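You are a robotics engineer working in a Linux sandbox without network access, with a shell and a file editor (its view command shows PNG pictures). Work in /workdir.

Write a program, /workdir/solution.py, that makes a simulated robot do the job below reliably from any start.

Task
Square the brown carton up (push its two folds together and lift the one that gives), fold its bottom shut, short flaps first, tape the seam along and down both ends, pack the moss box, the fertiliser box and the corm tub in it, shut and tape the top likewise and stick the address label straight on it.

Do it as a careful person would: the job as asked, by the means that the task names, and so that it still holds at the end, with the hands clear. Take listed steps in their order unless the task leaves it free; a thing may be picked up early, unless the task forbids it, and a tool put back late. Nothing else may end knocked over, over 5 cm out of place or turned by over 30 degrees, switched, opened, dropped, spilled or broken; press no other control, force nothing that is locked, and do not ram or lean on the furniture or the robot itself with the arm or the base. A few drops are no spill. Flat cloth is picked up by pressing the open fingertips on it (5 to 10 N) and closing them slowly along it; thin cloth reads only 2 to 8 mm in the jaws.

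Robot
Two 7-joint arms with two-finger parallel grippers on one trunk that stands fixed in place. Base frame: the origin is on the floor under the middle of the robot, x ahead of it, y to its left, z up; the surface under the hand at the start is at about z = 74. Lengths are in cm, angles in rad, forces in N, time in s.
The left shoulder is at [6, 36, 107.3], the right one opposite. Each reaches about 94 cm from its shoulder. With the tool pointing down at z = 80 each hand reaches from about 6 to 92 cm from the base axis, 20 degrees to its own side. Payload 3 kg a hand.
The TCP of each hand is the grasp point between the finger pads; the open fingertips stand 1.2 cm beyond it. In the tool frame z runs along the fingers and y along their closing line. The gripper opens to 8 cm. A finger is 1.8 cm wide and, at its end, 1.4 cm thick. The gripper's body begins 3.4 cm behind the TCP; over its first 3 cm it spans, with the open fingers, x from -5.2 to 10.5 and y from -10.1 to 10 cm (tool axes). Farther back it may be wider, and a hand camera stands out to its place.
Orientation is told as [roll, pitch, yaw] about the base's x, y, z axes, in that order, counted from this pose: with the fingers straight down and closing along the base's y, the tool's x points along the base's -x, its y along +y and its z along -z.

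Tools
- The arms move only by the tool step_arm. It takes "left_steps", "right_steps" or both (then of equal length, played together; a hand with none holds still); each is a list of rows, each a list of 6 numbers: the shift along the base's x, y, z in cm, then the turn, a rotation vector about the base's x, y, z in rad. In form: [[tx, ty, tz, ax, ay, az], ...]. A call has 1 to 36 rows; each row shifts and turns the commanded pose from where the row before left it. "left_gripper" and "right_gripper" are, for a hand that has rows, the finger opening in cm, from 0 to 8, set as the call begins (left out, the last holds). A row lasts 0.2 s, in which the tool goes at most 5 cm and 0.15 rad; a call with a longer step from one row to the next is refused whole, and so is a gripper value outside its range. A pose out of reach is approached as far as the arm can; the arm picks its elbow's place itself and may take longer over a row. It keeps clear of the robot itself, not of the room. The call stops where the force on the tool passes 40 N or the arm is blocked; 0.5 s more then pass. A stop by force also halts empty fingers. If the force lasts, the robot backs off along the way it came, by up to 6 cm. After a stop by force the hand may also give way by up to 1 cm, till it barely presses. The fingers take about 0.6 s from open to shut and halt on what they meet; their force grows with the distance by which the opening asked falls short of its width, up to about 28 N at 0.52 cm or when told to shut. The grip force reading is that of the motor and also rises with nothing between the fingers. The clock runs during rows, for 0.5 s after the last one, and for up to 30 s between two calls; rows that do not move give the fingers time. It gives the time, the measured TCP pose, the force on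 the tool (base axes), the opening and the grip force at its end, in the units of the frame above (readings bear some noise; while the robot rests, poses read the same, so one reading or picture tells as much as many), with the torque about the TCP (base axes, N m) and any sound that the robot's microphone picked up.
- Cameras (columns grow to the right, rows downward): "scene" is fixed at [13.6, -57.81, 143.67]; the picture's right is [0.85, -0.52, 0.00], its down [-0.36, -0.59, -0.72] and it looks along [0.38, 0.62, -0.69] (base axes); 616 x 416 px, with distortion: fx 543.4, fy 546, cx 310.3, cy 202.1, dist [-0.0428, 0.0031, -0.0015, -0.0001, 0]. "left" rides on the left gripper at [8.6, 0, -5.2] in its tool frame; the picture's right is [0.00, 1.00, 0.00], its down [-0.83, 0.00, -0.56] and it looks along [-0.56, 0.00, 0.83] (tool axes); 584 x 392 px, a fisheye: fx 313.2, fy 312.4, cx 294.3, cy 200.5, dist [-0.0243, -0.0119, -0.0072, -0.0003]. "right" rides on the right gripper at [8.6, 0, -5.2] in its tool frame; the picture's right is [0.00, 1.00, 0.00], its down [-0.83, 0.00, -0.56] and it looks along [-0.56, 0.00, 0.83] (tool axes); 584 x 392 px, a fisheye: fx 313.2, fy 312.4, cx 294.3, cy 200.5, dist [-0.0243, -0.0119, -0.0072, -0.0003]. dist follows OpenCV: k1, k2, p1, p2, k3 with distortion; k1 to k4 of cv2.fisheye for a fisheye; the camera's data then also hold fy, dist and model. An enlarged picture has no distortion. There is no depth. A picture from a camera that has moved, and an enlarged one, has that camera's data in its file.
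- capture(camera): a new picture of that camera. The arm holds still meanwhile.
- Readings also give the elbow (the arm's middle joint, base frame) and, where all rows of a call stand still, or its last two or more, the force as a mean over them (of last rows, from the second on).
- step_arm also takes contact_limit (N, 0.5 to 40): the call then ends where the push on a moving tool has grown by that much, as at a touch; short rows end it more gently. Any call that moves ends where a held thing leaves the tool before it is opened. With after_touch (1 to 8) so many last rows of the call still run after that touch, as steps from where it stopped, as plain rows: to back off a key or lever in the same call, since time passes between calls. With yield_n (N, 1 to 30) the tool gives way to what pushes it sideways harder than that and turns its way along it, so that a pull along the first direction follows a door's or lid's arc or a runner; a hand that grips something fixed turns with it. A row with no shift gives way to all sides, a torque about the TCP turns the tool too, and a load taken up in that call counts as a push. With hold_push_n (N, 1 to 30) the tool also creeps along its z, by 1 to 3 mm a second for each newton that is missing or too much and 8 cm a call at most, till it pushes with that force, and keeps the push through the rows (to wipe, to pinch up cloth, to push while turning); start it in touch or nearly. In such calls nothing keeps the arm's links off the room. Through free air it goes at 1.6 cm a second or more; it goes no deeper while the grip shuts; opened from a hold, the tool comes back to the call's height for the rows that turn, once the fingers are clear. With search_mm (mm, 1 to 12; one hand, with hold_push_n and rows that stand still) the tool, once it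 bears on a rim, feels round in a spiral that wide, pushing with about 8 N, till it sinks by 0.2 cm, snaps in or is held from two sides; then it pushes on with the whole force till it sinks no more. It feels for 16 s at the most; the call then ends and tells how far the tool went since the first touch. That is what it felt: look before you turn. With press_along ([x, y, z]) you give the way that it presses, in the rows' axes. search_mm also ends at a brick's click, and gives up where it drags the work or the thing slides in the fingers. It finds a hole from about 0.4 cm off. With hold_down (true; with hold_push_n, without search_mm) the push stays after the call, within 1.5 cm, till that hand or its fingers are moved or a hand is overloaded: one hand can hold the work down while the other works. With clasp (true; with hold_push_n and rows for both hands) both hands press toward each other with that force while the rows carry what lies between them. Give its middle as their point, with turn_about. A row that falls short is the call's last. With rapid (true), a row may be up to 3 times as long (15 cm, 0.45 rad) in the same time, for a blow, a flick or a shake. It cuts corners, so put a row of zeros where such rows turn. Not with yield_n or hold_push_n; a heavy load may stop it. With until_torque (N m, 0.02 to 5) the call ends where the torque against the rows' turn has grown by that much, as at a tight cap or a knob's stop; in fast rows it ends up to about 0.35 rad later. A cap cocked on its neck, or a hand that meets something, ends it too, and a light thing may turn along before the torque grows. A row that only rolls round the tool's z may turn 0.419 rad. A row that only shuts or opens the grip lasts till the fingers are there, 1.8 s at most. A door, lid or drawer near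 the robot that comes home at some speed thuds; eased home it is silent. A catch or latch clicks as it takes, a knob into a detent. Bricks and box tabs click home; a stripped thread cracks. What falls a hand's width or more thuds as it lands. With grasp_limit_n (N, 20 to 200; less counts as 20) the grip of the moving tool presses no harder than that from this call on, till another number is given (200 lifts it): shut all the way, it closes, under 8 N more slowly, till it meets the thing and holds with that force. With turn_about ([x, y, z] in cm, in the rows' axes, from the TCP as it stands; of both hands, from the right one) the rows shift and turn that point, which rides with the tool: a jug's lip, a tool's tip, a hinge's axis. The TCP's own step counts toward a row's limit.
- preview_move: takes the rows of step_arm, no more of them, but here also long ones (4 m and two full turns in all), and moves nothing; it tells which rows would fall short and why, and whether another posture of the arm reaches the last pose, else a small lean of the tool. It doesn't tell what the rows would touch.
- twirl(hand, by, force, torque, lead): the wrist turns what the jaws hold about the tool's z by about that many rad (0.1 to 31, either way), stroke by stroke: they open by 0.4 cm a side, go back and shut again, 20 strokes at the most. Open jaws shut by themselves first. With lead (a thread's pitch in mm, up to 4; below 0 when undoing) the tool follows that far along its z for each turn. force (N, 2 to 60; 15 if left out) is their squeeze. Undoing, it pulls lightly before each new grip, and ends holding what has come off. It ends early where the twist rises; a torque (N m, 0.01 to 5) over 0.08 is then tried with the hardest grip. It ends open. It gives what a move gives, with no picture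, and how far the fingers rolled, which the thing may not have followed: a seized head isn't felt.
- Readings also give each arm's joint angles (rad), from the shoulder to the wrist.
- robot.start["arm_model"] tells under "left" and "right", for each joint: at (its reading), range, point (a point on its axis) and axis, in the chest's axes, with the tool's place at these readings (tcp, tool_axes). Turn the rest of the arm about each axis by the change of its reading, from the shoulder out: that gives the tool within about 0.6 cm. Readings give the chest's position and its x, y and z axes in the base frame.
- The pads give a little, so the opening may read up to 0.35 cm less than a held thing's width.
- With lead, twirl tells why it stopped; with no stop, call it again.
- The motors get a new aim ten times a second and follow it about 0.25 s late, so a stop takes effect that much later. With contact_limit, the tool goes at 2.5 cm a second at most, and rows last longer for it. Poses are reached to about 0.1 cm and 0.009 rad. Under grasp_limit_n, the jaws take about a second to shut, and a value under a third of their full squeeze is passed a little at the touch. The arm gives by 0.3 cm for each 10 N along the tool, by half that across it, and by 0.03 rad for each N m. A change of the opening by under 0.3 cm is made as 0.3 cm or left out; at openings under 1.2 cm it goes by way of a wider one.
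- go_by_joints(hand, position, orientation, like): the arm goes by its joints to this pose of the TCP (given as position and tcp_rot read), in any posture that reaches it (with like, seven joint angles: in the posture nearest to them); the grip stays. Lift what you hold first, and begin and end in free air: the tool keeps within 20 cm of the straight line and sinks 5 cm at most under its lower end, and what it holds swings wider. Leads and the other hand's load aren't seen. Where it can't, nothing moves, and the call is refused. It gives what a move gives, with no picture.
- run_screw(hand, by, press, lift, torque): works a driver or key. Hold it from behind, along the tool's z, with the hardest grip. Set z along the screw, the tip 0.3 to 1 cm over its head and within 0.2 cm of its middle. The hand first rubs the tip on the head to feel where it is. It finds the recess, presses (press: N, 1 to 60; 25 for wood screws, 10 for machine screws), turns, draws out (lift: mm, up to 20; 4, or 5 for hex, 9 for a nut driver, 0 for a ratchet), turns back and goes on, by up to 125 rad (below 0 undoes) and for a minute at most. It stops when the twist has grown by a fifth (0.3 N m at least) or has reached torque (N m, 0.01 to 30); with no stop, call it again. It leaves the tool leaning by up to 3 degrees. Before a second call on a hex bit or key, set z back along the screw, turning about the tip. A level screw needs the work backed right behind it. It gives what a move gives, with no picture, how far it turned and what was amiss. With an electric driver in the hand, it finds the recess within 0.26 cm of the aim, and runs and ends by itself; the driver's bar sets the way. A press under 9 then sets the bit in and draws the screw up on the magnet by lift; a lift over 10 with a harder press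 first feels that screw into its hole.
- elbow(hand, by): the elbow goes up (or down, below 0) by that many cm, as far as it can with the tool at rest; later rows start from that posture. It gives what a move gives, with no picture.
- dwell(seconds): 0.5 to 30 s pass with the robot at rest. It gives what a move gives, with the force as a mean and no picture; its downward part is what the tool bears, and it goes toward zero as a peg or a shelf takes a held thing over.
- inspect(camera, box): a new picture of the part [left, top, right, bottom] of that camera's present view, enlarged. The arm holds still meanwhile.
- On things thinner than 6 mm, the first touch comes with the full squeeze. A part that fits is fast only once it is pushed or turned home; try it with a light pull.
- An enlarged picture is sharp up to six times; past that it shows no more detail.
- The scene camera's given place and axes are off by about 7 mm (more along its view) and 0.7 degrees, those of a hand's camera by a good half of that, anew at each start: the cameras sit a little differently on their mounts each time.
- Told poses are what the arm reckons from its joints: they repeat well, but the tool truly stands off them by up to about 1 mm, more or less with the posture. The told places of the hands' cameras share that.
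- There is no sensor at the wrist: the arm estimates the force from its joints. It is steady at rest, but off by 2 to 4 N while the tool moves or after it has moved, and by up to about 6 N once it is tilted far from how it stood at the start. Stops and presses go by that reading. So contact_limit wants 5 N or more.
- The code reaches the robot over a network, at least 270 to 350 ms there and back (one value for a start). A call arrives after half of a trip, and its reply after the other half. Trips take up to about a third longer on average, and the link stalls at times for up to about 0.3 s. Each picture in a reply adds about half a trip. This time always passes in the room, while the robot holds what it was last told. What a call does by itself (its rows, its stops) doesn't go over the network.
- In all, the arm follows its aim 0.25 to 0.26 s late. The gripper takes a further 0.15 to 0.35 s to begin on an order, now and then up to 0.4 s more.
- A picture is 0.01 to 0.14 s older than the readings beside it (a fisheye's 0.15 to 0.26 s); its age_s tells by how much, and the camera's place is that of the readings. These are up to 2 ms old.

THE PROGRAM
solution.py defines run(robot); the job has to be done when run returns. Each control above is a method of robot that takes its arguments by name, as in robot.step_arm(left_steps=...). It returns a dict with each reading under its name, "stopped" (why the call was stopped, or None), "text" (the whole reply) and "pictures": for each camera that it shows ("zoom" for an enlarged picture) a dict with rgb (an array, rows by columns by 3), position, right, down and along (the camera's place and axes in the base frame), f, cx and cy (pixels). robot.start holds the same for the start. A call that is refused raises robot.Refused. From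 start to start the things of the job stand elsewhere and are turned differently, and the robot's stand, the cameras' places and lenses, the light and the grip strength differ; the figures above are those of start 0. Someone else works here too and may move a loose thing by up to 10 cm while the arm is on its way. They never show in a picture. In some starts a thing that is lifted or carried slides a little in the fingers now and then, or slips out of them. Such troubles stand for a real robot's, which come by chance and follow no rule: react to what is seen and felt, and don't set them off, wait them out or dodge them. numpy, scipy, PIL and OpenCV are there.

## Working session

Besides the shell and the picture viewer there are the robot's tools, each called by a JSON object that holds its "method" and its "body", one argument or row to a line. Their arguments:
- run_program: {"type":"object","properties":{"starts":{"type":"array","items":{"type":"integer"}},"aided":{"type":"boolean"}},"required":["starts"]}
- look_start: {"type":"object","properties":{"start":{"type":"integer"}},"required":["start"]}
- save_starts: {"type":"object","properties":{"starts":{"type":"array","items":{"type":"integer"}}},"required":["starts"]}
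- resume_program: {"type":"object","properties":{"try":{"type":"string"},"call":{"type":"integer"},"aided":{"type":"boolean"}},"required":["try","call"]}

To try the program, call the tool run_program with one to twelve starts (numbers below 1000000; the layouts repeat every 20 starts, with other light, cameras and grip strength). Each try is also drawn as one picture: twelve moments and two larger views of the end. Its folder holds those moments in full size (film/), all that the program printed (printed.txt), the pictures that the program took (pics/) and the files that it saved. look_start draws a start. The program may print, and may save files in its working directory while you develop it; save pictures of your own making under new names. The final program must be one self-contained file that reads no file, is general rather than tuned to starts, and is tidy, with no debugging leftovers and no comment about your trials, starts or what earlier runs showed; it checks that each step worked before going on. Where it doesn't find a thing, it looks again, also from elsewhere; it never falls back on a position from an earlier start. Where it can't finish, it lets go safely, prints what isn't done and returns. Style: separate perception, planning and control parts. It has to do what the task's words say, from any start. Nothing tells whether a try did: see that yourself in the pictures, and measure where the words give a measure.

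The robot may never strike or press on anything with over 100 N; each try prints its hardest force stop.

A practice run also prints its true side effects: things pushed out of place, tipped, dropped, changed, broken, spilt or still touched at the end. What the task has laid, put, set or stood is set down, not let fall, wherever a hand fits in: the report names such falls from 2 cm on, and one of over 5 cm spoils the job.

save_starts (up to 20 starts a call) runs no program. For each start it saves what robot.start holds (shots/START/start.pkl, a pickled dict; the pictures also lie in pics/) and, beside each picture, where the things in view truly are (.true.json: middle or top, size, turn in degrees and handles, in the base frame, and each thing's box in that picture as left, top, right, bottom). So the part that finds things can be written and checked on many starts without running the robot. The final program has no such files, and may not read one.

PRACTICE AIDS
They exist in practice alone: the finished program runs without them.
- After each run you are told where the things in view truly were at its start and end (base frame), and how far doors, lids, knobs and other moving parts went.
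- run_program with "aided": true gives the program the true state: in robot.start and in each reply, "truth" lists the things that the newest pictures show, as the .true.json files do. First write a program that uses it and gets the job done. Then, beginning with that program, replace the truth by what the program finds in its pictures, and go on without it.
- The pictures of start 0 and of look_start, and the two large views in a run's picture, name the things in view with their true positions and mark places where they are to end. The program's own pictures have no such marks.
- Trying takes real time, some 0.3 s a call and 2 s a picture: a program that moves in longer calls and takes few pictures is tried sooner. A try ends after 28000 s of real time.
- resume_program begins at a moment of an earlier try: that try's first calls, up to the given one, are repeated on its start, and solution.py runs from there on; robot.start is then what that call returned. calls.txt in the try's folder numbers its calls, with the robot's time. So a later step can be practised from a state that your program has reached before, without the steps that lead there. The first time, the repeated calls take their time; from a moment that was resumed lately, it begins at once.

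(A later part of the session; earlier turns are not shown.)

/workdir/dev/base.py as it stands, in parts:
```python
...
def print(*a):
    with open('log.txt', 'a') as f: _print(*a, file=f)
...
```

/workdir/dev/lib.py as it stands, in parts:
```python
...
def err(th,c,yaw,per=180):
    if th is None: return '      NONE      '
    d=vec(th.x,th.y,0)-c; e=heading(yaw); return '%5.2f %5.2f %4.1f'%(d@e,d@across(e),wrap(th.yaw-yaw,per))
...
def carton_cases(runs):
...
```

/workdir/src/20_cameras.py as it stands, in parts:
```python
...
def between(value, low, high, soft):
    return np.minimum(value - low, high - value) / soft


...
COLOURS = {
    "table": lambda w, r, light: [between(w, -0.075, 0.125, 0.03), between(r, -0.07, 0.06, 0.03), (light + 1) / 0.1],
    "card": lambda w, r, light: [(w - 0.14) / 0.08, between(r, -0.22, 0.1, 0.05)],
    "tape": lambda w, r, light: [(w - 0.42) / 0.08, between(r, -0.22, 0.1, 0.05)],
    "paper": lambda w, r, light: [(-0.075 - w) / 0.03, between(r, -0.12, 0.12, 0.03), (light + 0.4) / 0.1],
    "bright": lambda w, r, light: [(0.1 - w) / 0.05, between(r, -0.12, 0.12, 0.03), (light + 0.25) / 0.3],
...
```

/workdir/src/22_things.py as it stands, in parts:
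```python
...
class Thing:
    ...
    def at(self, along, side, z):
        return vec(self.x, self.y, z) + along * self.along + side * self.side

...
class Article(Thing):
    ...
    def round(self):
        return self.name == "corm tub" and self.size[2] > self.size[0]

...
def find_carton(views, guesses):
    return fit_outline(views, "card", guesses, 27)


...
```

```bash
cd /workdir && sed -n 1,260p src/44_job.py
```

```text
# ======================================================================================
# Control: the job
# ======================================================================================

NO_LOAD = np.zeros((0, 4))
UNKNOWN_BENCH = [upright_box(60, -10, 0, 80, 200, 17), upright_box(98, -10, 0, 50, 200, 27)]


class Job:
    """The steps of the job. Each looks before it acts, checks its result and raises Trouble if that is wrong."""

    def __init__(self, robot):
        self.hands = Hands(robot)
        self.planner = self.hands.planner
        self.eyes = Eyes(self.hands)
        self.world = None
        self.places = {}
        self.surveys = 0

    def note(self, **changes):
        self.world = replace(self.world, **changes)
        self.planner.boxes = self.world.boxes()

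    def travel(self, hand, posture, *poses):
        self.hands.travel(hand, list(poses), POSTURE[posture])

    def travel_both(self, postures, *pairs):
        for k, hand in enumerate(HANDS):
            self.travel(hand, postures[k], *[pair[k] for pair in pairs])

    def park(self, *hands):
        for hand in hands:
            self.hands.park(hand, self.world.carton.y)

    # ---------------------------------------------------------------------------- looking

    def survey(self):
        self.planner.boxes = UNKNOWN_BENCH
        offset = 4 * self.surveys * heading(140 * self.surveys)
        self.surveys += 1
        self.world = find_world(self.eyes.survey(offset))
        self.note()

    def views_round(self, target, facing, azimuths, elevation=58, distance=38):
        """Views of the target by both hands, from so many degrees to either side of the way it is faced."""
        views = []
        self.park("right")
        for hand, sign in (("left", -1), ("right", 1)):
            views += self.eyes.look(hand, *[viewpoint(target, facing + sign * azimuth, elevation, distance)
                                            for azimuth in azimuths])
            self.park(hand)
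        for view in views:
            view.hide([box.widened() for box in self.world.gun.boxes()])
        return views

    def look_at_flat(self):
        flat = self.world.carton
        views = self.views_round(flat.at(0, 0, TABLE), 0, (35,), 62, 42)
        flat = fit_outline(views, "card", [flat], 28) or find_flat_carton(views)
        if flat is None:
            raise Trouble("the flat carton was not found")
        self.note(carton=flat)
        return flat

    def look_at_carton(self, *guesses):
        self.note(carton=guesses[0])
        self.views = self.views_round(guesses[0].middle, guesses[0].yaw + 90, (95, 35))
        carton = find_carton(self.views, guesses)
        if carton is None:
            raise Trouble("the carton was not found as it should be")
        self.note(carton=carton)
        return carton

    # ---------------------------------------------------------------------------- the goods

    def look_for_article(self, name):
        """Looks where the article was, then ever farther round that place."""
        last = self.world.goods[name]
        for offset, azimuth in ((0 * X, -20), (-8 * X + 8 * Y, 20), (8 * X - 8 * Y, -40), (-10 * X - 10 * Y, 0)):
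            views = self.eyes.look("left", viewpoint(last.at(0, 0, TABLE) + offset, azimuth, 62, 40))
            seen = views and find_article(views, name, any_way=True, near=last.values(), within=25.0)
            if seen:
                self.note(goods={**self.world.goods, name: seen})
                return seen
        raise Trouble("the %s was not found" % name)

    def take(self, name):
        """Picks an article up with the left hand; gives it and the grip."""
        hands = self.hands
        self.park("right")
        for _ in range(4):
            article = self.world.goods[name]
            grip, _ = choose_grip(article, self.world.boxes(without=article))
            self.travel("left", "overhead", backed(grip.pose, 9), grip.pose)
            seen = fit_outline(self.eyes.look("left"), GOODS[name][0], [article], 9)
            if seen is None:
                self.look_for_article(name)
                continue
            self.note(goods={**self.world.goods, name: seen})
            if seen.near(article, 1.0, 8):
                break
        else:
            raise Trouble("the %s does not stay where it is seen" % name)
        turn = yawed(seen.yaw - article.yaw)
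        grip.pose = seen.at(0, 0, 0) + turn @ (grip.pose[0] - article.at(0, 0, 0)), turn @ grip.pose[1]
        hands.go("left", backed(grip.pose, 3), step=2, grip=grip.opening)
        if hands.go("left", grip.pose, step=0.5, contact_limit=9):
            raise Trouble("the fingers landed on the %s" % name)
        hands.grip("left", 0, grasp_limit_n=20)
        if abs(hands.opening("left") - grip.width) > 0.6:
            raise Trouble("the %s is not in the jaws" % name)
        self.note(goods={key: thing for key, thing in self.world.goods.items() if key != name})
        self.planner.load["left"] = grip.load(seen)
        hands.go("left", backed(grip.pose, 2), step=0.7)
        hands.go("left", backed(grip.pose, 9), step=2.5)
        return seen, grip

    def let_go_of(self, grip):
        if self.hands.opening("left") < grip.width - 0.6:
            raise Trouble("the load has left the jaws")
        self.hands.grip("left", min(8.0, grip.width + 1.2))
        self.planner.load["left"] = NO_LOAD

    def set_down(self, article, grip):
        """Puts the held article on the table as given."""
        boxes = self.world.boxes()
        pose = choose_grip(article, boxes, grip.width)[0].pose
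        self.travel("left", "overhead", backed(pose, 9), pose)
        self.hands.go("left", backed(pose, 1.5), step=2)
        self.hands.go("left", backed(pose, 0.05), step=0.3, contact_limit=8)
        self.let_go_of(grip)
        self.note(goods={**self.world.goods, article.name: article})
        self.hands.go("left", backed(pose, 9), step=2)

    def make_room(self, occupied):
        """Sets aside the goods that are in the way of the occupied balls."""
        for name, article in list(self.world.goods.items()):
            if gap_to_boxes(occupied, [article.boxes()[0].widened()]) < GOODS_GAP:
                spot = free_spot(self.planner, self.world, article, occupied)
                if spot is not article:
                    self.set_down(spot, self.take(name)[1])

    # ---------------------------------------------------------------------------- squaring

    def lay_out(self):
        """Chooses the places to work in, clears them and slides the flat carton to the first."""
        self.planner.boxes = self.world.fixed_boxes()
        for stage in (BOTTOM, TURNING, TOP):
            self.places[stage] = choose_work_place(self.planner, self.world, stage, self.world.goods.values())
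        track = choose_squaring_track(self.planner, self.world)
        self.note()
        goal = FlatCarton(*track[-1])
        self.make_room(np.vstack([SQUARING.occupied(goal), *at_places(DRAG_BALLS, track)]
                                 + [stage.occupied(place) for stage, place in self.places.items()]))
        for _ in range(3):
            flat = self.look_at_flat()
            if flat.near(goal, 1.5, 5):
                return
            self.slide([FlatCarton(*place) for place in drag_track(self.world, goal.values())[0]])
        raise Trouble("the flat carton could not be slid into place")

    def slide(self, track):
        hands = self.hands
        self.travel_both(("slide left", "slide right"), drag_pair(track[0], 9), drag_pair(track[0], 0), drag_pair(track[-1], 0))
        hands.both(drag_pair(track[0], 1.5), step=2, grip=5)
        hands.both(drag_pair(track[0], 0.6), step=0.3)
        unloaded = [hands.force(hand)[2] for hand in HANDS]
        hands.both(drag_pair(track[0], -0.15), step=0.15)
        lifts = [np.clip((hands.force(hand)[2] - zero - 10) / 33, -0.3, 0.3) for hand, zero in zip(HANDS, unloaded)]
        pressed = [[shifted(pose, lift * Z) for pose, lift in zip(drag_pair(flat, -0.15), lifts)] for flat in track]
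        hands.both(pressed[0], pressed[0], step=0.15)
        hands.both(*pressed[1:], step=1.0, turn=0.05)
        hands.both(drag_pair(track[-1], 9), step=2)
        self.note(carton=track[-1])

    def square(self):
        hands, flat = self.hands, self.world.carton

        def outside(gap, height):
            return fold_stop(flat, -gap, height=height), fold_lift(flat, 33 + gap, max(height, 0.9))

        self.travel_both(("flat left", "flat right"), outside(1, 9), outside(1, 0.25), opening_pairs(flat, 33)[-1])
        hands.both(outside(1, 2), step=2, grip=3)
        hands.both(outside(1, 0.25), outside(0.2, 0.25), step=0.3)
        if not hands.go("right", fold_lift(flat, 30, 0.9), step=0.15, contact_limit=6):
            raise Trouble("the folds were not where they were seen")
        span = 30 + (hands.aim["right"][0] - fold_lift(flat, 30, 0.9)[0]) @ flat.along
        pairs = opening_pairs(flat, span)
        hands.both(pairs[0], step=0.2)
        hands.both(pairs[1], step=0.3)
        if (hands.force("right") - hands.force("left")) @ flat.along < 12:
            raise Trouble("the fingers slid off the fold")
        for pair in pairs[2:]:
            hands.both(pair, step=0.5, turn=0.06)
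        self.note(carton=squared(flat))
        hands.go("right", wall_arc(flat, span, 79, 0.6), step=0.2)
        hands.go("left", *[shifted(pairs[-1][0], up * Z - back * flat.along) for back, up in ((1, 1), (5, 20), (14, 25))], step=2)
        hands.go("right", *[wall_arc(flat, span, *at) for at in ((90, 0.55), (100, 0.55), (110, 0.3), (120, 0), (128, -0.1))], step=1)
        hands.go("right", wall_arc(flat, span, 138, -0.15), step=0.15, contact_limit=8)
        hands.go("right", *[wall_arc(flat, span, angle, -0.15) for angle in (130, 120, 110, 100, 90)], step=1)
        hands.go("right", *[shifted(hands.aim["right"], out * flat.along + up * Z) for out, up in ((1, 1), (3, 14))], step=1.5)
        if abs(self.look_at_carton(squared(flat)).skew) > 15:
            raise Trouble("the carton has sprung back")

    # ---------------------------------------------------------------------------- turning

    def stand(self, standing):
        """Takes the lying carton by a flap and stands it up as given."""
        hands, lying = self.hands, self.world.carton
        grip = stand_pose(lying, standing, 0)
        turning = [stand_pose(lying, standing, k / 9, min(3, k)) for k in range(1, 10)]
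        self.travel("left", "stand up", shifted(backed(grip, 6), 8 * Z), grip, *turning[2::3])
        hands.go("left", backed(grip, 6), backed(grip, 3), step=2, grip=3)
        if hands.go("left", grip, step=0.5, contact_limit=9):
            raise Trouble("the fingers met the flap's edge")
        hands.grip("left", 0, grasp_limit_n=200)
        hands.go("left", *turning, step=1.5, turn=0.08)
        hands.go("left", stand_pose(lying, standing, 1, 0.6), step=1)
        hands.go("left", stand_pose(lying, standing, 1, 0.05), step=0.2)
        hands.grip("left", 3)
        hands.go("left", backed(hands.aim["left"], 10), step=2)
        self.look_at_carton(standing)

    def stand_on_flaps(self):
        self.stand(self.places[BOTTOM])

    def lay_down(self):
        """Clasps the carton by its short walls and tips it away from the robot."""
        hands, standing = self.hands, self.world.carton
        lying = self.places[TURNING]

        def pair(part, half_width, lift=0.0):
            return clasp_pair(standing, lying, part, half_width, lift)

        self.travel_both(("clasp left", "clasp right"), pair(0, 13, 12), pair(0, 10), pair(0.5, 10), pair(1, 10))
        hands.both(pair(0, 12, 3), step=3, grip=5)
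        hands.both(pair(0, 12), step=1)
        hands.both(pair(0, 11), step=1)
        hands.both(pair(0, 9.95), step=0.2)
        hands.both(pair(0, 9.95, 1.5), step=0.5)
        hands.both(*[pair(k / 9, 9.95, 1.5) for k in range(1, 10)], step=1.5, turn=0.1)
        hands.both(pair(1, 9.95, 0.3), pair(1, 10.8, 0.3), step=0.3)
        hands.both(pair(1, 12, 0.3), pair(1, 12, 5), step=1)
        hands.both(pair(1, 14, 18), step=3)
        self.look_at_carton(lying)

    def stand_upright(self):
        self.stand(replace(self.places[TOP], flaps=(OPEN, SHUT)))

    # ---------------------------------------------------------------------------- packing

    def spread_flaps(self):
        """Bends the long flaps outwards, so that the hand can reach down into the carton."""
        hands, carton = self.hands, self.world.carton
        self.travel_both(("spread left", "far side"), *[spread_pair(carton, *at) for at in ((22, 10), (22,), (-100,))])
        hands.both(spread_pair(carton, 22, 4), step=2, grip=5)
        hands.both(spread_pair(carton, 22), step=1)
        hands.both(*[spread_pair(carton, angle) for angle in range(0, -101, -20)], step=0.5)
        hands.wait(5)
        hands.both(*[spread_pair(carton, *at) for at in ((-70,), (-40,), (-30, 3))], step=1)
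```

```bash
cd /workdir && sed -n 260,500p src/44_job.py; cat dev/lib.py
```

```text
        hands.both(*[spread_pair(carton, *at) for at in ((-70,), (-40,), (-30, 3))], step=1)
        hands.both(spread_pair(carton, -30, 12), step=3)
        spread = replace(carton, flaps=((*carton.flaps[0][:2], -57, -57), SHUT))
        if max(self.look_at_carton(spread, carton).flaps[0][2:]) > -35:
            raise Trouble("the long flaps do not stay spread")

    def pack(self, name):
        hands, carton = self.hands, self.world.carton
        along, floor = PACKING[name]
        article, grip = self.take(name)
        inward = -np.sign(along)
        low = max(79.9, floor + article.size[2] + TIP - GRIP_DEPTH + 0.1)
        self.travel("left", "pack, camera left" if along > 0 else "pack, camera right",
                    pack_pose(carton, along + inward, 100), pack_pose(carton, along, low))
        hands.go("left", pack_pose(carton, along + inward, 92), step=3)
        hands.go("left", pack_pose(carton, along + inward, low + 5), pack_pose(carton, along, low + 2.5), step=1)
        hands.go("left", pack_pose(carton, along, low), step=0.3, contact_limit=25)
        self.let_go_of(grip)
        hands.go("left", pack_pose(carton, along + inward / 2, 86), step=1)
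        hands.go("left", pack_pose(carton, along + inward, 100), step=3)
        top = patch(carton.at(along, 0, floor + article.size[2]), 1.5 * carton.along, 1.5 * carton.side)
        if coloured_share(self.eyes.look("left"), GOODS[name][0], top) < 0.3:
            raise Trouble("the %s is not seen in the carton" % name)

    # ---------------------------------------------------------------------------- closing

    def fold_short_flaps(self):
        """Bends both short flaps well past flat, as far as the load allows, since they spring back."""
        hands, carton = self.hands, self.world.carton
        radius, limits, rest = (3.3, (121, 106), 60) if carton.stance == "upright" else (2.3, (150, 150), 80)

        def pair(angle):
            return short_flap_pair(carton, angle, radius, np.interp(angle, [0, 60, 150], [60, 50, 44]), limits)

        start = min(-25, *[angle - 20 for angle in carton.flaps[0][:2]])
        self.travel_both(("end left", "end right"), [shifted(backed(pose, 4), 8 * Z) for pose in pair(start)], pair(start), pair(120))
        hands.both(pair(start), step=2, grip=4)
        hands.both(*[pair(angle) for angle in (0, 20, 40, 60, 90, limits[1] - 25)], step=0.5)
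        hands.both(pair(limits[0]), step=0.15)
        hands.wait(7)
        hands.both(pair(100), pair(rest - 5), [shifted(backed(pose, 4), 2 * Z) for pose in pair(rest - 5)], step=0.6)
        hands.both([shifted(backed(pose, 10), 10 * Z) for pose in pair(rest - 5)], step=3)
        folded = replace(carton, flaps=((rest, rest, *carton.flaps[0][2:]), carton.flaps[1]))
        if min(self.look_at_carton(folded, carton).flaps[0][:2]) < 40:
            raise Trouble("the short flaps have sprung back")

    def hold_short_flaps(self):
        """The right hand keeps the short flaps flat. The empty carton tips easily, so it is held between their tips."""
        hands, carton = self.hands, self.world.carton
        if carton.stance == "upright":
            hands.go("right", short_flap_holder(carton, 5.5), step=2, grip=8)
            hands.go("right", short_flap_holder(carton, -0.3), step=0.4)
        else:
            hands.go("right", short_flap_holder(carton, 3), step=2, grip=2.8)
            hands.go("right", short_flap_holder(carton, -0.2), step=0.6)
            hands.grip("right", 4.6)
            hands.go("right", short_flap_holder(carton, -1.4), step=0.3)

    def fold_long_flaps(self):
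        """Folds both long flaps over the short ones and ends with the left hand holding them shut."""
        hands, carton = self.hands, self.world.carton
        near, far = [min(angle, 0) for angle in carton.flaps[0][2:]]
        start = near_flap_pose(carton, near - 16)
        near_way = [near_flap_pose(carton, angle) for angle in (near / 2, 0, 20, 45, 70, 94)]
        far_way = [far_flap_pose(carton, angle) for angle in (far, far * 2 / 3, far / 3, 0, 20, 45, 70, 97)]
        self.travel("left", "near side", shifted(backed(start, 4), 3 * Z), *near_way[1::2])
        self.travel("right", "far side", short_flap_holder(carton, 12), short_flap_holder(carton, 0), far_way[0])
        self.hold_short_flaps()
        hands.go("left", start, step=1.5, grip=5)
        hands.go("left", *near_way, step=0.5)
        hands.go("left", shifted(near_way[-1], -0.35 * Z), step=0.2)
        if carton.stance == "on flaps":
            hands.grip("right", 3)
        hands.go("right", short_flap_holder(carton, 3, 3.3), short_flap_holder(carton, 9, 4), step=1)
        outside = shifted(far_way[0], 2 * carton.side)
        hands.go("right", shifted(outside, 7 * Z), step=2, grip=5)
        hands.go("right", outside, step=1)
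        hands.go("right", *far_way, step=0.5)
        hands.wait(6)
        hands.go("left", near_flap_pose(carton, 60), near_flap_pose(carton, 20), shifted(near_flap_pose(carton, -10), 7 * Z), step=1)
        self.note(carton=replace(carton, flaps=((90, 90, 48, 90), carton.flaps[1])))
        self.travel("left", "hold shut", shifted(seam_holder(carton, 12, side=-14), -9 * carton.along), seam_holder(carton, 0))
        hands.go("left", seam_holder(carton, 6, side=-3), step=2, grip=8)
        hands.go("left", seam_holder(carton, 4, side=-1.5), seam_holder(carton, 2, side=-0.3), seam_holder(carton, 1), step=0.6)
        hands.go("left", seam_holder(carton, -0.9), step=0.2)
        hands.go("right", shifted(far_way[-1], 3 * Z), shifted(far_way[-1], 16 * Z + 3 * carton.side), step=1.5)
        self.note(carton=replace(carton, flaps=(SHUT, carton.flaps[1])))

    def lean_holder(self, carton, *tilts):
        self.hands.go("left", *[seam_holder(carton, -0.9, tilt) for tilt in tilts], step=1, turn=0.06)

    def take_gun(self):
        hands = self.hands
        for _ in range(3):
            views = self.eyes.look("right", viewpoint(self.world.gun.at(-3, 0, 77), self.world.gun.yaw + 30, 65, 30))
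            gun = find_gun(views, self.world.gun)
            if gun is None:
                continue
            self.note(gun=gun)
            self.travel("right", "overhead", gun_grip(gun, 9), gun_grip(gun))
            seen = fit_outline(self.eyes.look("right"), "green", [gun], 20, whole=0.2)
            if seen and seen.near(gun, 0.8, 4):
                break
        else:
            raise Trouble("the tape gun was not found")
        hands.go("right", gun_grip(gun, 3), step=2, grip=4.5)
        if hands.go("right", gun_grip(gun), step=0.4, contact_limit=9):
            raise Trouble("the fingers landed on the tape gun")
        hands.grip("right", 0)
        if abs(hands.opening("right") - 2.2) > 0.4:
            raise Trouble("the tape gun is not in the jaws")
        self.gun_home = gun
        self.note(gun=None)
        self.planner.load["right"] = GUN_BALLS
        hands.go("right", gun_grip(gun, 3), step=0.5)
        hands.go("right", gun_grip(gun, 9), step=2)

    def put_gun_back(self):
        hands, gun = self.hands, self.gun_home
        self.travel("right", "overhead", gun_grip(gun, 9), gun_grip(gun))
        hands.go("right", gun_grip(gun, 1.5), step=2)
        hands.go("right", gun_grip(gun, -0.05), step=0.2, contact_limit=12)
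        hands.grip("right", 4.5)
        self.planner.load["right"] = NO_LOAD
        self.note(gun=gun)
        hands.go("right", gun_grip(gun, 9), step=2)

    def run_tape(self, held, carton):
        """Rolls the gun up the left wall, along the seam and down the right wall, and cuts the tape."""
        hands = self.hands

        def roll(stations, **options):
            hands.go("right", *tape_poses(carton, stations), **options)

        self.travel("right", "tape", *tape_poses(carton, TAPE_START + TAPE_CORNER[-1:]))
        roll(TAPE_START[1:2], step=2)
        roll(TAPE_START[2:], step=1)
        roll(TAPE_UP[:1], step=0.3)
        roll(TAPE_UP[1:], step=0.3)
        roll(TAPE_CORNER, step=0.3)
        hands.go("left", seam_holder(held, 2), step=0.6)
        hands.go("left", seam_holder(held, 2.5, side=-5), shifted(seam_holder(held, 6, side=-11), -13 * held.along), step=2)
        self.travel("left", "end left", end_holder(carton, 8, -22), end_holder(carton, 0))
        roll(TAPE_ALONG, step=0.6)
        hands.go("left", end_holder(carton, 5, -14), end_holder(carton, 2), step=2, grip=7)
        hands.go("left", end_holder(carton, -0.7), step=0.3)
        for station in TAPE_DOWN:
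            roll([station], step=0.3, turn=0.04)
        hands.sounds.clear()
        for station in TAPE_CUT:
            roll([station], step=0.5, turn=0.04)
            if "snap" in hands.sounds:
                break
        roll(TAPE_AWAY, step=0.6)
        hands.go("left", end_holder(carton, 2), end_holder(carton, 10, -16), step=1.5)

    def tape(self):
        self.fold_long_flaps()
        held = self.world.carton
        views = self.eyes.look("right", *[viewpoint(held.middle, held.yaw + turn, 55, 34) for turn in (180, 225)])
        for view in views:
            view.hide([box.widened() for box in self.world.gun.boxes()])
        carton = find_carton(views, [held]) or held
        self.park("right")
        self.lean_holder(held, 42, 32, 22, 12)
        self.take_gun()
        self.travel("right", "overhead", (vec(52, held.y - 40, 112), self.hands.aim["right"][1]))
        self.lean_holder(held, 22, 32, 42, 52)
        self.run_tape(held, carton)
        self.park("left")
        self.put_gun_back()
        self.look_at_carton(carton)

    # ---------------------------------------------------------------------------- the label

    def take_label(self):
        hands, label = self.hands, self.world.feeder.label()
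        views = self.eyes.look("left", viewpoint(label.at(0, 0, label.z), label.yaw, 48, 22))
        label = find_label(views, label)
        if label is None:
            raise Trouble("the label was not found")
        grip = label_grip(label)
        self.travel("left", "take label", shifted(grip, 3 * Z - 6 * label.along), grip)
        hands.go("left", shifted(grip, -3 * label.along), step=1.5, grip=5)
        hands.go("left", grip, step=0.5)
        hands.grip("left", 0, grasp_limit_n=200)
        hands.go("left", shifted(grip, 1.5 * (Z - label.along)), step=0.3)
        hands.go("left", *[shifted(grip, up * Z - back * label.along) for back, up in ((4, 5), (8, 12))], step=0.8)
        self.planner.load["left"] = LABEL_BALLS

    def stick_label(self):
        hands, spot = self.hands, label_spot(self.world.carton)
        self.take_label()
        self.travel("left", "lay label", label_lay(spot, 10), label_lay(spot))
        self.travel("right", "press label", label_press(spot, 9, 9), label_press(spot, 2.9, 0))
        hands.go("left", label_lay(spot, 3), step=1.5)
        hands.go("left", label_lay(spot, 0.1), step=0.25)
        hands.go("right", label_press(spot, 2.9, 2), step=1, grip=2.5)
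        hands.go("right", label_press(spot, 2.9, -0.5), step=0.25)
        hands.grip("left", 1.5)
        self.planner.load["left"] = NO_LOAD
        hands.go("left", backed(label_lay(spot, 0.1), 3), step=0.3)
        hands.go("left", backed(label_lay(spot, 0.1), 18), step=2)
        hands.go("right", label_press(spot, 2.9, 2), step=0.7)
        for along in (0.0, -2.9):
            hands.go("right", label_press(spot, along, 1.5, 12), step=1.5)
            hands.go("right", label_press(spot, along, -0.45, 12), step=0.25)
            hands.go("right", label_press(spot, along, 1.5, 12), step=0.7)
        hands.go("right", label_press(spot, 6, 14, 12), step=2)
        self.look_at_carton(self.world.carton)

    def steps(self):
        return [("look the bench over", self.survey),
                ("make room", self.lay_out),
                ("square the carton", self.square),
                ("stand it bottom up", self.stand_on_flaps),
                ("fold the bottom's short flaps", self.fold_short_flaps),
                ("shut and tape the bottom", self.tape),
                ("lay the carton down", self.lay_down),
                ("stand it upright", self.stand_upright),
                ("spread the top's long flaps", self.spread_flaps),
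                *[("pack the " + name, partial(self.pack, name)) for name in GOODS],
                ("fold the top's short flaps", self.fold_short_flaps),
                ("shut and tape the top", self.tape),
                ("stick the label on", self.stick_label)]


def run(robot):
    job = Job(robot)
    for name, step in job.steps():
        step()
import pickle,sys,time,glob,os,json
for f in sorted(glob.glob('/workdir/src/*.py')): exec(compile(open(f).read(),f,'exec'))
np.set_printoptions(precision=2,suppress=True,linewidth=200)
def survey(s):
    shots,T=pickle.load(open(f'/workdir/runs/059_start{s}/survey.pkl','rb')); return [Shot(**x) for x in shots],T
SS=[0,1,2,8,13,14,17,19]
def tile(ims,cols,sc=1,out='/tmp/a.png'):
    ims=[cv2.resize(i if i.ndim==3 else np.dstack([i]*3),None,fx=sc,fy=sc,interpolation=cv2.INTER_AREA) for i in ims]
    h=max(i.shape[0] for i in ims); w=max(i.shape[1] for i in ims)
    ims=[np.pad(i,((0,h-i.shape[0]),(0,w-i.shape[1]),(0,0))) for i in ims]
    while len(ims)%cols: ims.append(ims[0]*0)
    cv2.imwrite(out,np.vstack([np.hstack(ims[i:i+cols]) for i in range(0,len(ims),cols)])[:,:,::-1])
def sviews(s):
    shots,T=survey(s)
    if not os.path.exists(f'/tmp/mm{s}.pkl'): pickle.dump(find_mounts(shots),open(f'/tmp/mm{s}.pkl','wb'))
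    m=pickle.load(open(f'/tmp/mm{s}.pkl','rb')); tt={h:table_tints([x for x in shots if x.hand==h]) for h in HANDS}
    return [View(x,m[x.hand],tt[x.hand]) for x in shots],T
def err(th,c,yaw,per=180):
    if th is None: return '      NONE      '
    d=vec(th.x,th.y,0)-c; e=heading(yaw); return '%5.2f %5.2f %4.1f'%(d@e,d@across(e),wrap(th.yaw-yaw,per))
def start(s): return pickle.load(open(f'/workdir/shots/{s}/start.pkl','rb'))
def why(P,hand,poses,seed,partner):
    arm=P.arms[hand]; q=vec(*seed)
    for pose in poses:
        q=arm.solve(pose,q)
        if q is None: print('   none'); return
        b=P.balls(hand,q)
        def am(a,c,o1=0,o2=0):
            d=np.linalg.norm(a[:,None,:3]-c[None,:,:3],axis=2)-a[:,None,3]-c[None,:,3]; i,j=np.unravel_index(d.argmin(),d.shape); return '%.1f(%d,%d)'%(d.min(),i+o1,j+o2)
        print('   ',q,'room %.2f'%arm.room(q),am(b[24:],b[:9],24),am(b[24:40],b[9:17],24,9),am(b[43:],b[9:19],43,9),am(b[12:],P.pedestals,12),'arms',am(b,partner) if partner is not None else '')
def whyg(P,g):
    partner=None
    for s in g:
        P.load[s.hand]=s.load; P.opening[s.hand]=5; print(s.posture)
        why(P,s.hand,s.poses,POSTURE[s.posture],partner)
        q,m=P.follow(s.hand,s.poses,vec(*POSTURE[s.posture]),partner)
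        partner=None if q is None else P.balls(s.hand,q[0])
class Run:
    def __init__(s,name):
        s.d=d='/workdir/runs/'+name; D=pickle.load(open(d+'/data.pkl','rb')); s.fits=D['fits']; s.mounts,s.tables=D['eyes']; s.shots={x['n']:x for x in D['shots']}
    def view(s,n):
        x=s.shots[n]; pic=dict(x['picture'],rgb=np.ascontiguousarray(cv2.imread(s.d+'/s%d.png'%n)[:,:,::-1]))
        sh=Shot(x['hand'],pic,x['tool'],x['opening'],x['partner']); sh.truth=x['truth']; return View(sh,s.mounts[sh.hand],s.tables[sh.hand])
def overlay(v,things=(),colour=None):
    im=v.shot.picture['rgb'].copy()
    if colour: im=np.dstack([((v.evidence(colour)+1)*127).astype(np.uint8)]*3)
    im[v.free==0]//=2
    for th,c in zip(things,((255,0,0),(0,255,0),(0,0,255))):
        for S in th.solids():
            S2=np.vstack([S]+[(S+x)/2 for x in S]); cv2.polylines(im,[cv2.convexHull(v.shot.pixels((S2-v.place)@v.axes).astype(np.int32))],True,c)
    return im
def true_carton(T,guess):
    g=lambda n:T.get('brown carton '+n); C=lambda x:vec(*x['centre']); e=None
    for n,s in (('front top flap',1),('front bottom flap',-1),('back top flap',-1),('back bottom flap',1)):
        if g(n): e=s*unit(g(n)['axis']); break
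    if e is None or not(g('left wall') and g('right wall')): return None
    yaw=math.degrees(math.atan2(e[1],e[0])); m=(C(g('left wall'))+C(g('right wall')))/2
    up='bottom' if guess.stance=='on flaps' or (guess.stance=='lying' and guess.flaps[1]==OPEN) else 'top'; dn='top' if up=='bottom' else 'bottom'
    names=('left','right','front','back') if up=='bottom' else ('left','right','back','front')
    fl=lambda end,k:tuple(g(a+' '+end+' flap')['now'] if g(a+' '+end+' flap') else guess.flaps[k][i] for i,a in enumerate(names))
    sk=(90-g('left wall')['now'])*(1 if up=='bottom' else -1)
    return Carton(m[0],m[1],guess.yaw+wrap(yaw-guess.yaw,180),guess.stance,(fl(up,0),fl(dn,1)),sk)
def carton_cases(runs):
    for name in runs:
        R=Run(name)
        for f in R.fits:
            if f['guesses'][0][0]=='Carton' and f['ns']:
                gs=[Carton(**g[1]) for g in f['guesses']]; vs=[R.view(n) for n in f['ns']]
                T={x['name']:x for v in vs for x in v.shot.truth}; t=true_carton(T,gs[0])
                if t:
                    if 'green tape gun' in T:
                        x=T['green tape gun']
                        for v in vs: v.hide([b.widened() for b in Gun(*x['centre'][:2],x['yaw']).boxes()])
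                    yield name,f,vs,gs,t
```

```bash
cd /workdir && cat dev/tail.py build lg
```

```text
# ---------------- DEV TAIL ----------------
import pickle, sys, traceback, base64, time as _time
_L=open('log.txt','w')
def log(*a):
    print(*a,file=_L); _L.flush()
def _f(v,n=1): return '('+' '.join('%.*f'%(n,x) for x in v)+')'
class _D: n=0; truth={}; shots=[]; fits=[]; last={}; stage=''
class _Proxy:
    def __init__(s,r): s._r=r; s.start=r.start; s.Refused=r.Refused
    def __getattr__(s,name):
        fn=getattr(s._r,name)
        def call(**k):
            try: rep=fn(**k)
            except s._r.Refused as e:
                log('  REFUSED',name,str(e)[:120]); raise
            _D.n+=1
            fr=sys._getframe(1); chain=[]
            while fr:
                if type(fr.f_locals.get('self')).__name__=='Job' or fr.f_code.co_name=='roll': chain.append('%s:%d'%(fr.f_code.co_name,fr.f_lineno-JOB_LINE))
                fr=fr.f_back
            heard=[l[6:].strip() for l in rep.get('text','').splitlines() if l.startswith('heard:')]
            hs=[h for h in HANDS if h+'_steps' in k or k.get('hand')==h or k.get('camera')==h]
            txt='' if name=='capture' else ' '.join('%s%s F%s o%.2f'%(h[0].upper(),_f(rep[h+'_position']),_f(rep[h+'_ft_force'],0),rep[h+'_opening']) for h in (hs or HANDS))
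            if name=='go_by_joints': txt+=' q'+_f(rep[hs[0]+'_joint angles'])
            n0=_D.n
            if name in('step_arm','dwell') and chain and any(c.split(':')[0] in PEEK for c in chain[:1+(chain[0][:4]=='roll')]):
                T={}
                for cam in('left','right','scene'):
                    r2=s._r.capture(camera=cam); _D.n+=1; T.update({x['name']:x for x in r2.get('truth') or []})
                    cv2.imwrite('p%d%s.png'%(n0,cam[0]),r2['pictures'][cam]['rgb'][:,:,::-1])
                try: t=true_of(T,Carton(0,0,0)); txt+=' |%s y%.0f %s'%(_f(t[0][:2]),t[1],t[2])
                except Exception: pass
                for nm in PEEK_THINGS:
                    if nm in T: txt+=' |%s%s y%.0f t%s'%(nm[:4],_f(T[nm]['centre']),T[nm]['yaw'],T[nm]['tilt'])
            log('  #%d %s %s %s'%(n0,name[:4],chain[0] if chain[0][:4]!='roll' else chain[1],txt),*(['STOP',rep['stopped'][:70]] if rep.get('stopped') else []),*heard)
            if name=='capture':
                _D.truth=rep.get('truth') or []
                for x in _D.truth:
                    if x['name'] in GOODS or x['name'] in('green tape gun','label feeder','brown carton'):
                        c=vec(*x['centre']); o=_D.last.get(x['name'])
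                        if o is not None and np.linalg.norm(c-o)>0.5 and x['name']!='brown carton': log('  MOVED',x['name'],_f(o),'->',_f(c))
                        _D.last[x['name']]=c
            return rep
        return call
_shoot=Hands.shoot
def shoot(s,hand):
    sh=_shoot(s,hand); sh.n=_D.n; sh.truth=_D.truth
    _D.shots.append(dict(n=sh.n,hand=hand,picture=sh.picture,tool=sh.tool,opening=sh.opening,partner=sh.partner,truth=sh.truth,stage=_D.stage)); return sh
Hands.shoot=shoot
def true_of(T,thing):
    g=lambda n:T.get('brown carton '+n); C=lambda x:vec(*x['centre'])
    if isinstance(thing,(Carton,FlatCarton)):
        e=None
        for n,s in (('front top flap',1),('front bottom flap',-1),('back top flap',-1),('back bottom flap',1)):
            if g(n): e=s*unit(g(n)['axis']); break
        if e is None: return None
        yaw=math.degrees(math.atan2(e[1],e[0])); t=None
        for n in ('left wall','right wall','back wall'):
            if g(n): t=-unit(g(n)['axis'])
        if isinstance(thing,FlatCarton): m=C(T['brown carton'])+6.5*e
        elif g('left wall') and g('right wall'): m=(C(g('left wall'))+C(g('right wall')))/2
        elif 'brown carton' in T and g('back wall'): m=(C(T['brown carton'])+C(g('back wall')))/2
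        else: return None
        fl=' '.join(b[0].upper()+','.join('%d'%round(g(a+' '+b+' flap')['now']) if g(a+' '+b+' flap') else '?' for a in('left','right','front','back')) for b in('top','bottom'))
        return m,yaw,'z%.1f w%s %s'%(m[2],g('left wall') and round(g('left wall')['now']),fl),180
    name={Gun:'green tape gun',Feeder:'label feeder',Label:'address label'}.get(type(thing)) or thing.name
    if name not in T: return None
    x=T[name]; yaw=x['yaw']+(90 if x['size'][0]<x['size'][1] or isinstance(thing,Feeder) else 0)
    return C(x),yaw,'z%.1f tilt%s'%(x['centre'][2],x['tilt']),360 if isinstance(thing,Gun) else 90 if isinstance(thing,Feeder) else 180
_fit=fit_outline
def fit_outline(views,colour,guesses,*a,**k):
    r=_fit(views,colour,guesses,*a,**k)
    T={x['name']:x for v in views for x in v.shot.truth}; th=r or guesses[0]
    try: t=true_of(T,th)
    except Exception as e: t=None
    txt=''
    if t: d=vec(th.x,th.y,0)-t[0]; txt='ERR %.2f %.2f %.1f | %s'%(d@th.along,d@th.side,wrap(th.yaw-t[1],t[3]),t[2])
    log('  FIT',type(th).__name__,getattr(th,'name','')[:4],'None' if r is None else _f(th.values()),'v%d'%len(views),txt)
    _D.fits.append(dict(ns=[v.shot.n for v in views],colour=colour,guesses=[(type(g).__name__,dict(g.__dict__)) for g in guesses],a=a,k=k,stage=_D.stage))
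    return r
_share=coloured_share
def coloured_share(views,colour,points):
    r=_share(views,colour,points); log('  SHARE',colour,'%.2f'%r); return r
def _pack(o):
    if isinstance(o,(Thing,World,Bench,Box,Grip)): return ('@',type(o).__name__,_pack(o.__dict__))
    if isinstance(o,Stage): return ('$','BOTTOM' if o is BOTTOM else 'TOP' if o is TOP else 'TURNING')
    if isinstance(o,dict): return {_pack(k):_pack(v) for k,v in o.items()}
    if isinstance(o,list): return [_pack(v) for v in o]
    return o
def _unpack(o):
    if isinstance(o,tuple) and len(o) and isinstance(o[0],str) and o[0]=='@':
        x=object.__new__(globals()[o[1]]); x.__dict__.update(_unpack(o[2])); return x
    if isinstance(o,tuple) and len(o) and isinstance(o[0],str) and o[0]=='$': return globals()[o[1]]
    if isinstance(o,dict): return {_unpack(k):_unpack(v) for k,v in o.items()}
    if isinstance(o,list): return [_unpack(v) for v in o]
    return o
_JOB=[]
_steps=Job.steps
class _Stop(BaseException): pass
def steps(job):
    _JOB.append(job); out=[]; first=0
    if RESUME:
        st=_unpack(pickle.loads(base64.b64decode(RESUME))); first=st['k']; _D.n=st['n']
        job.__dict__.update(st['job']); job.eyes.mounts,job.eyes.tables=st['eyes']; job.planner.__init__(st['start']); job.note()
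    for k,(name,fn) in enumerate(_steps(job)):
        def step(k=k,name=name,fn=fn):
            if k>LAST: raise _Stop
            _D.stage=name; log('STEP',k,name,'call',_D.n,'t=%.0f'%job.hands.reading['t'])
            if k: pickle.dump(_pack(dict(k=k,n=_D.n,start=_JOB[1],eyes=(job.eyes.mounts,job.eyes.tables),job={a:b for a,b in job.__dict__.items() if a not in('hands','planner','eyes','views')})),open('state%d.pkl'%k,'wb'))
            try: fn()
            except Trouble as e: log('TROUBLE',k,e); raise
            if k==1: log('  PLACES',[_f(p.values()[:3]) for p in job.places.values()])
        if k>=first: out.append((name,step))
    _JOB.append(st['start'] if RESUME else {k:job.hands.robot.start[k] for k in('arm_model','chest position','chest axes')})
    return out
Job.steps=steps
_run=run
def run(robot):
    if RESUME: robot.start.update(pickle.loads(base64.b64decode(RESUME))['start'])
    try: _run(_Proxy(robot)); log('END')
    except _Stop: log('END (limit)')
    except Exception: log('CRASH',traceback.format_exc()[-700:])
    for sh in _D.shots:
        cv2.imwrite('s%d.png'%sh['n'],sh['picture']['rgb'][:,:,::-1]); sh['picture']={k:v for k,v in sh['picture'].items() if k!='rgb'}
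    pickle.dump(dict(shots=_D.shots,fits=_D.fits,eyes=(_JOB[0].eyes.mounts,_JOB[0].eyes.tables)),open('data.pkl','wb'))
#!/usr/bin/env python3
"""./build final | ./build [last step] [run dir, step to resume from]"""
import glob,sys,base64,pickle,os
s='\n\n'.join(open(f).read().strip()+'\n' for f in sorted(glob.glob('/workdir/src/*.py')))
a=sys.argv[1:]
if a[:1]!=['final']:
    res=None
    if len(a)>1:
        raw=open('/workdir/runs/%s/state%s.pkl'%(a[1],a[2]),'rb').read(); res=base64.b64encode(raw).decode(); print('call',pickle.loads(raw)['n'])
    s+='\nPEEK=%r\nPEEK_THINGS=%r\nJOB_LINE=%d'%(os.environ.get('PEEK','').split(),[x for x in os.environ.get('THINGS','').split(',') if x],s[:s.index('# Control: the job')].count('\n')-1)
    s+='\nLAST=%s\nRESUME=%r\n'%(a[0] if a else 99,res)+open('/workdir/dev/tail.py').read()
open('/workdir/solution.py','w').write(s)
compile(s,'solution.py','exec')
#!/bin/bash
# ./lg run [n] : compact log
cut -c1-175 /workdir/runs/$1/log.txt | grep -v "#.* \(capt\|go_b\)" | grep -v '^  File\|^    \|^CRASH' | sed 's/ step / /; s/stopped in row/row/' | tail -${2:-60}
```

```bash
cd /workdir && cat > /tmp/t1.py <<'E'
exec(open('/workdir/dev/lib.py').read())
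cases=list(carton_cases(['063_start16','066_start16']))
pickle.dump([(n,f['stage'],f['ns']) for n,f,vs,gs,t in cases],open('/tmp/cc.pkl','wb'))
for thr,soft in ((0.14,0.08),(0.10,0.05),(0.085,0.04)):
    COLOURS['card']=lambda w,r,light:[(w-thr)/soft,between(r,-0.22,0.1,0.05)]
    print(thr)
    for n,f,vs,gs,t in cases:
        c=find_carton(vs,gs)
        print('  ',f['stage'][:14],len(vs),err(c,t.at(0,0,0),t.yaw), 'None' if c is None else (round(c.skew),np.round(c.flaps[0]).astype(int)),'true',round(t.skew),np.round(t.flaps[0]).astype(int),np.round(t.flaps[1]).astype(int),'guess',gs[0].flaps[0])
E
OMP_NUM_THREADS=1 python3 /tmp/t1.py
```

```text
0.14
   square the car 4  0.07 -0.12 -0.0 (4, array([2, 5, 4, 2])) true 5 [0 0 0 0] [0 0 0 0] guess (0, 0, 0, 0)
   stand it botto 4  0.02  0.19  0.5 (4, array([ 2,  3, 20,  6])) true 4 [0 0 0 0] [0 0 0 0] guess (0, 0, 0, 0)
   fold the botto 4  0.07  0.27  0.2 (2, array([80, 80, 96,  8])) true 2 [80 80  0  0] [0 0 0 1] guess (80, 80, np.float64(60.0), np.float64(5.625))
   shut and tape  2 -0.41 -0.38 -0.5 (3, array([90, 90, 90, 90])) true 3 [86 93  4  1] [ 0  0 -3  5] guess (90, 90, 90, 90)
   shut and tape  2  0.41 -0.40 -0.4 (-1, array([90, 90, 90, 90])) true 2 [90 90 90 90] [0 0 8 2] guess (90, 90, 90, 90)
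   shut and tape  4  0.03 -0.05  0.6 (2, array([90, 90, 90, 90])) true 1 [90 90 90 90] [0 0 6 0] guess (np.float64(90.0), np.float64(90.0), np.float64(90.0), np.float64(90.0))
   lay the carton 4 -0.01 -0.10  0.6 (-2, array([33,  5,  8,  6])) true -1 [0 0 1 6] [90 90 90 90] guess (0, 0, 0, 0)
   stand it uprig 4 -0.18  0.19  0.0 (0, array([35,  2, 20,  9])) true -1 [0 0 1 6] [90 90 90 90] guess (0, 0, 0, 0)
   spread the top 4  0.14 -0.13  2.2 (0, array([ 58,  -2, -20, -42])) true -1 [  0   0 -57 -57] [90 90 90 90] guess (np.float64(34.125), np.float64(4.5), -57, -57)
0.1
   square the car 4  0.07 -0.06 -0.2 (5, array([ 1,  3, -1, -1])) true 5 [0 0 0 0] [0 0 0 0] guess (0, 0, 0, 0)
   stand it botto 4  0.01  0.12  0.0 (3, array([ 1,  1, -1,  3])) true 4 [0 0 0 0] [0 0 0 0] guess (0, 0, 0, 0)
   fold the botto 4  0.08 -0.01  0.2 (2, array([46, 36, 96,  1])) true 2 [80 80  0  0] [0 0 0 1] guess (80, 80, np.float64(60.0), np.float64(5.625))
   shut and tape  2       NONE       None true 3 [86 93  4  1] [ 0  0 -3  5] guess (90, 90, 90, 90)
   shut and tape  2  0.32 -0.30 -0.1 (0, array([90, 90, 90, 90])) true 2 [90 90 90 90] [0 0 8 2] guess (90, 90, 90, 90)
   shut and tape  4  0.03 -0.05  0.3 (1, array([90, 90, 90, 90])) true 1 [90 90 90 90] [0 0 6 0] guess (np.float64(90.0), np.float64(90.0), np.float64(90.0), np.float64(90.0))
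   lay the carton 4 -0.07 -0.03  0.6 (-1, array([3, 2, 4, 4])) true -1 [0 0 1 6] [90 90 90 90] guess (0, 0, 0, 0)
   stand it uprig 4 -0.05  0.20  0.0 (0, array([ 7, 12,  0,  9])) true -1 [0 0 1 6] [90 90 90 90] guess (0, 0, 0, 0)
   spread the top 4 -0.02  0.09  0.4 (0, array([  2,   1, -58, -46])) true -1 [  0   0 -57 -57] [90 90 90 90] guess (np.float64(34.125), np.float64(4.5), -57, -57)
0.085
   square the car 4  0.07 -0.06 -0.2 (5, array([ 1,  2, -3, -1])) true 5 [0 0 0 0] [0 0 0 0] guess (0, 0, 0, 0)
   stand it botto 4 -0.02  0.09  0.2 (3, array([ 2,  1, -1,  2])) true 4 [0 0 0 0] [0 0 0 0] guess (0, 0, 0, 0)
   fold the botto 4  0.04 -0.10  0.2 (2, array([46, 35, 96,  0])) true 2 [80 80  0  0] [0 0 0 1] guess (80, 80, np.float64(60.0), np.float64(5.625))
   shut and tape  2       NONE       None true 3 [86 93  4  1] [ 0  0 -3  5] guess (90, 90, 90, 90)
   shut and tape  2  0.20 -0.26 -0.4 (0, array([90, 90, 90, 90])) true 2 [90 90 90 90] [0 0 8 2] guess (90, 90, 90, 90)
   shut and tape  4  0.04 -0.02 -0.0 (0, array([90, 90, 90, 90])) true 1 [90 90 90 90] [0 0 6 0] guess (np.float64(90.0), np.float64(90.0), np.float64(90.0), np.float64(90.0))
   lay the carton 4  0.05 -0.04  0.3 (-1, array([2, 2, 2, 4])) true -1 [0 0 1 6] [90 90 90 90] guess (0, 0, 0, 0)
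   stand it uprig 4  0.01  0.14  0.0 (0, array([ 0, 12,  0,  8])) true -1 [0 0 1 6] [90 90 90 90] guess (0, 0, 0, 0)
   spread the top 4  0.01  0.09  0.0 (0, array([  1,   1, -57, -48])) true -1 [  0   0 -57 -57] [90 90 90 90] guess (np.float64(34.125), np.float64(4.5), -57, -57)
```

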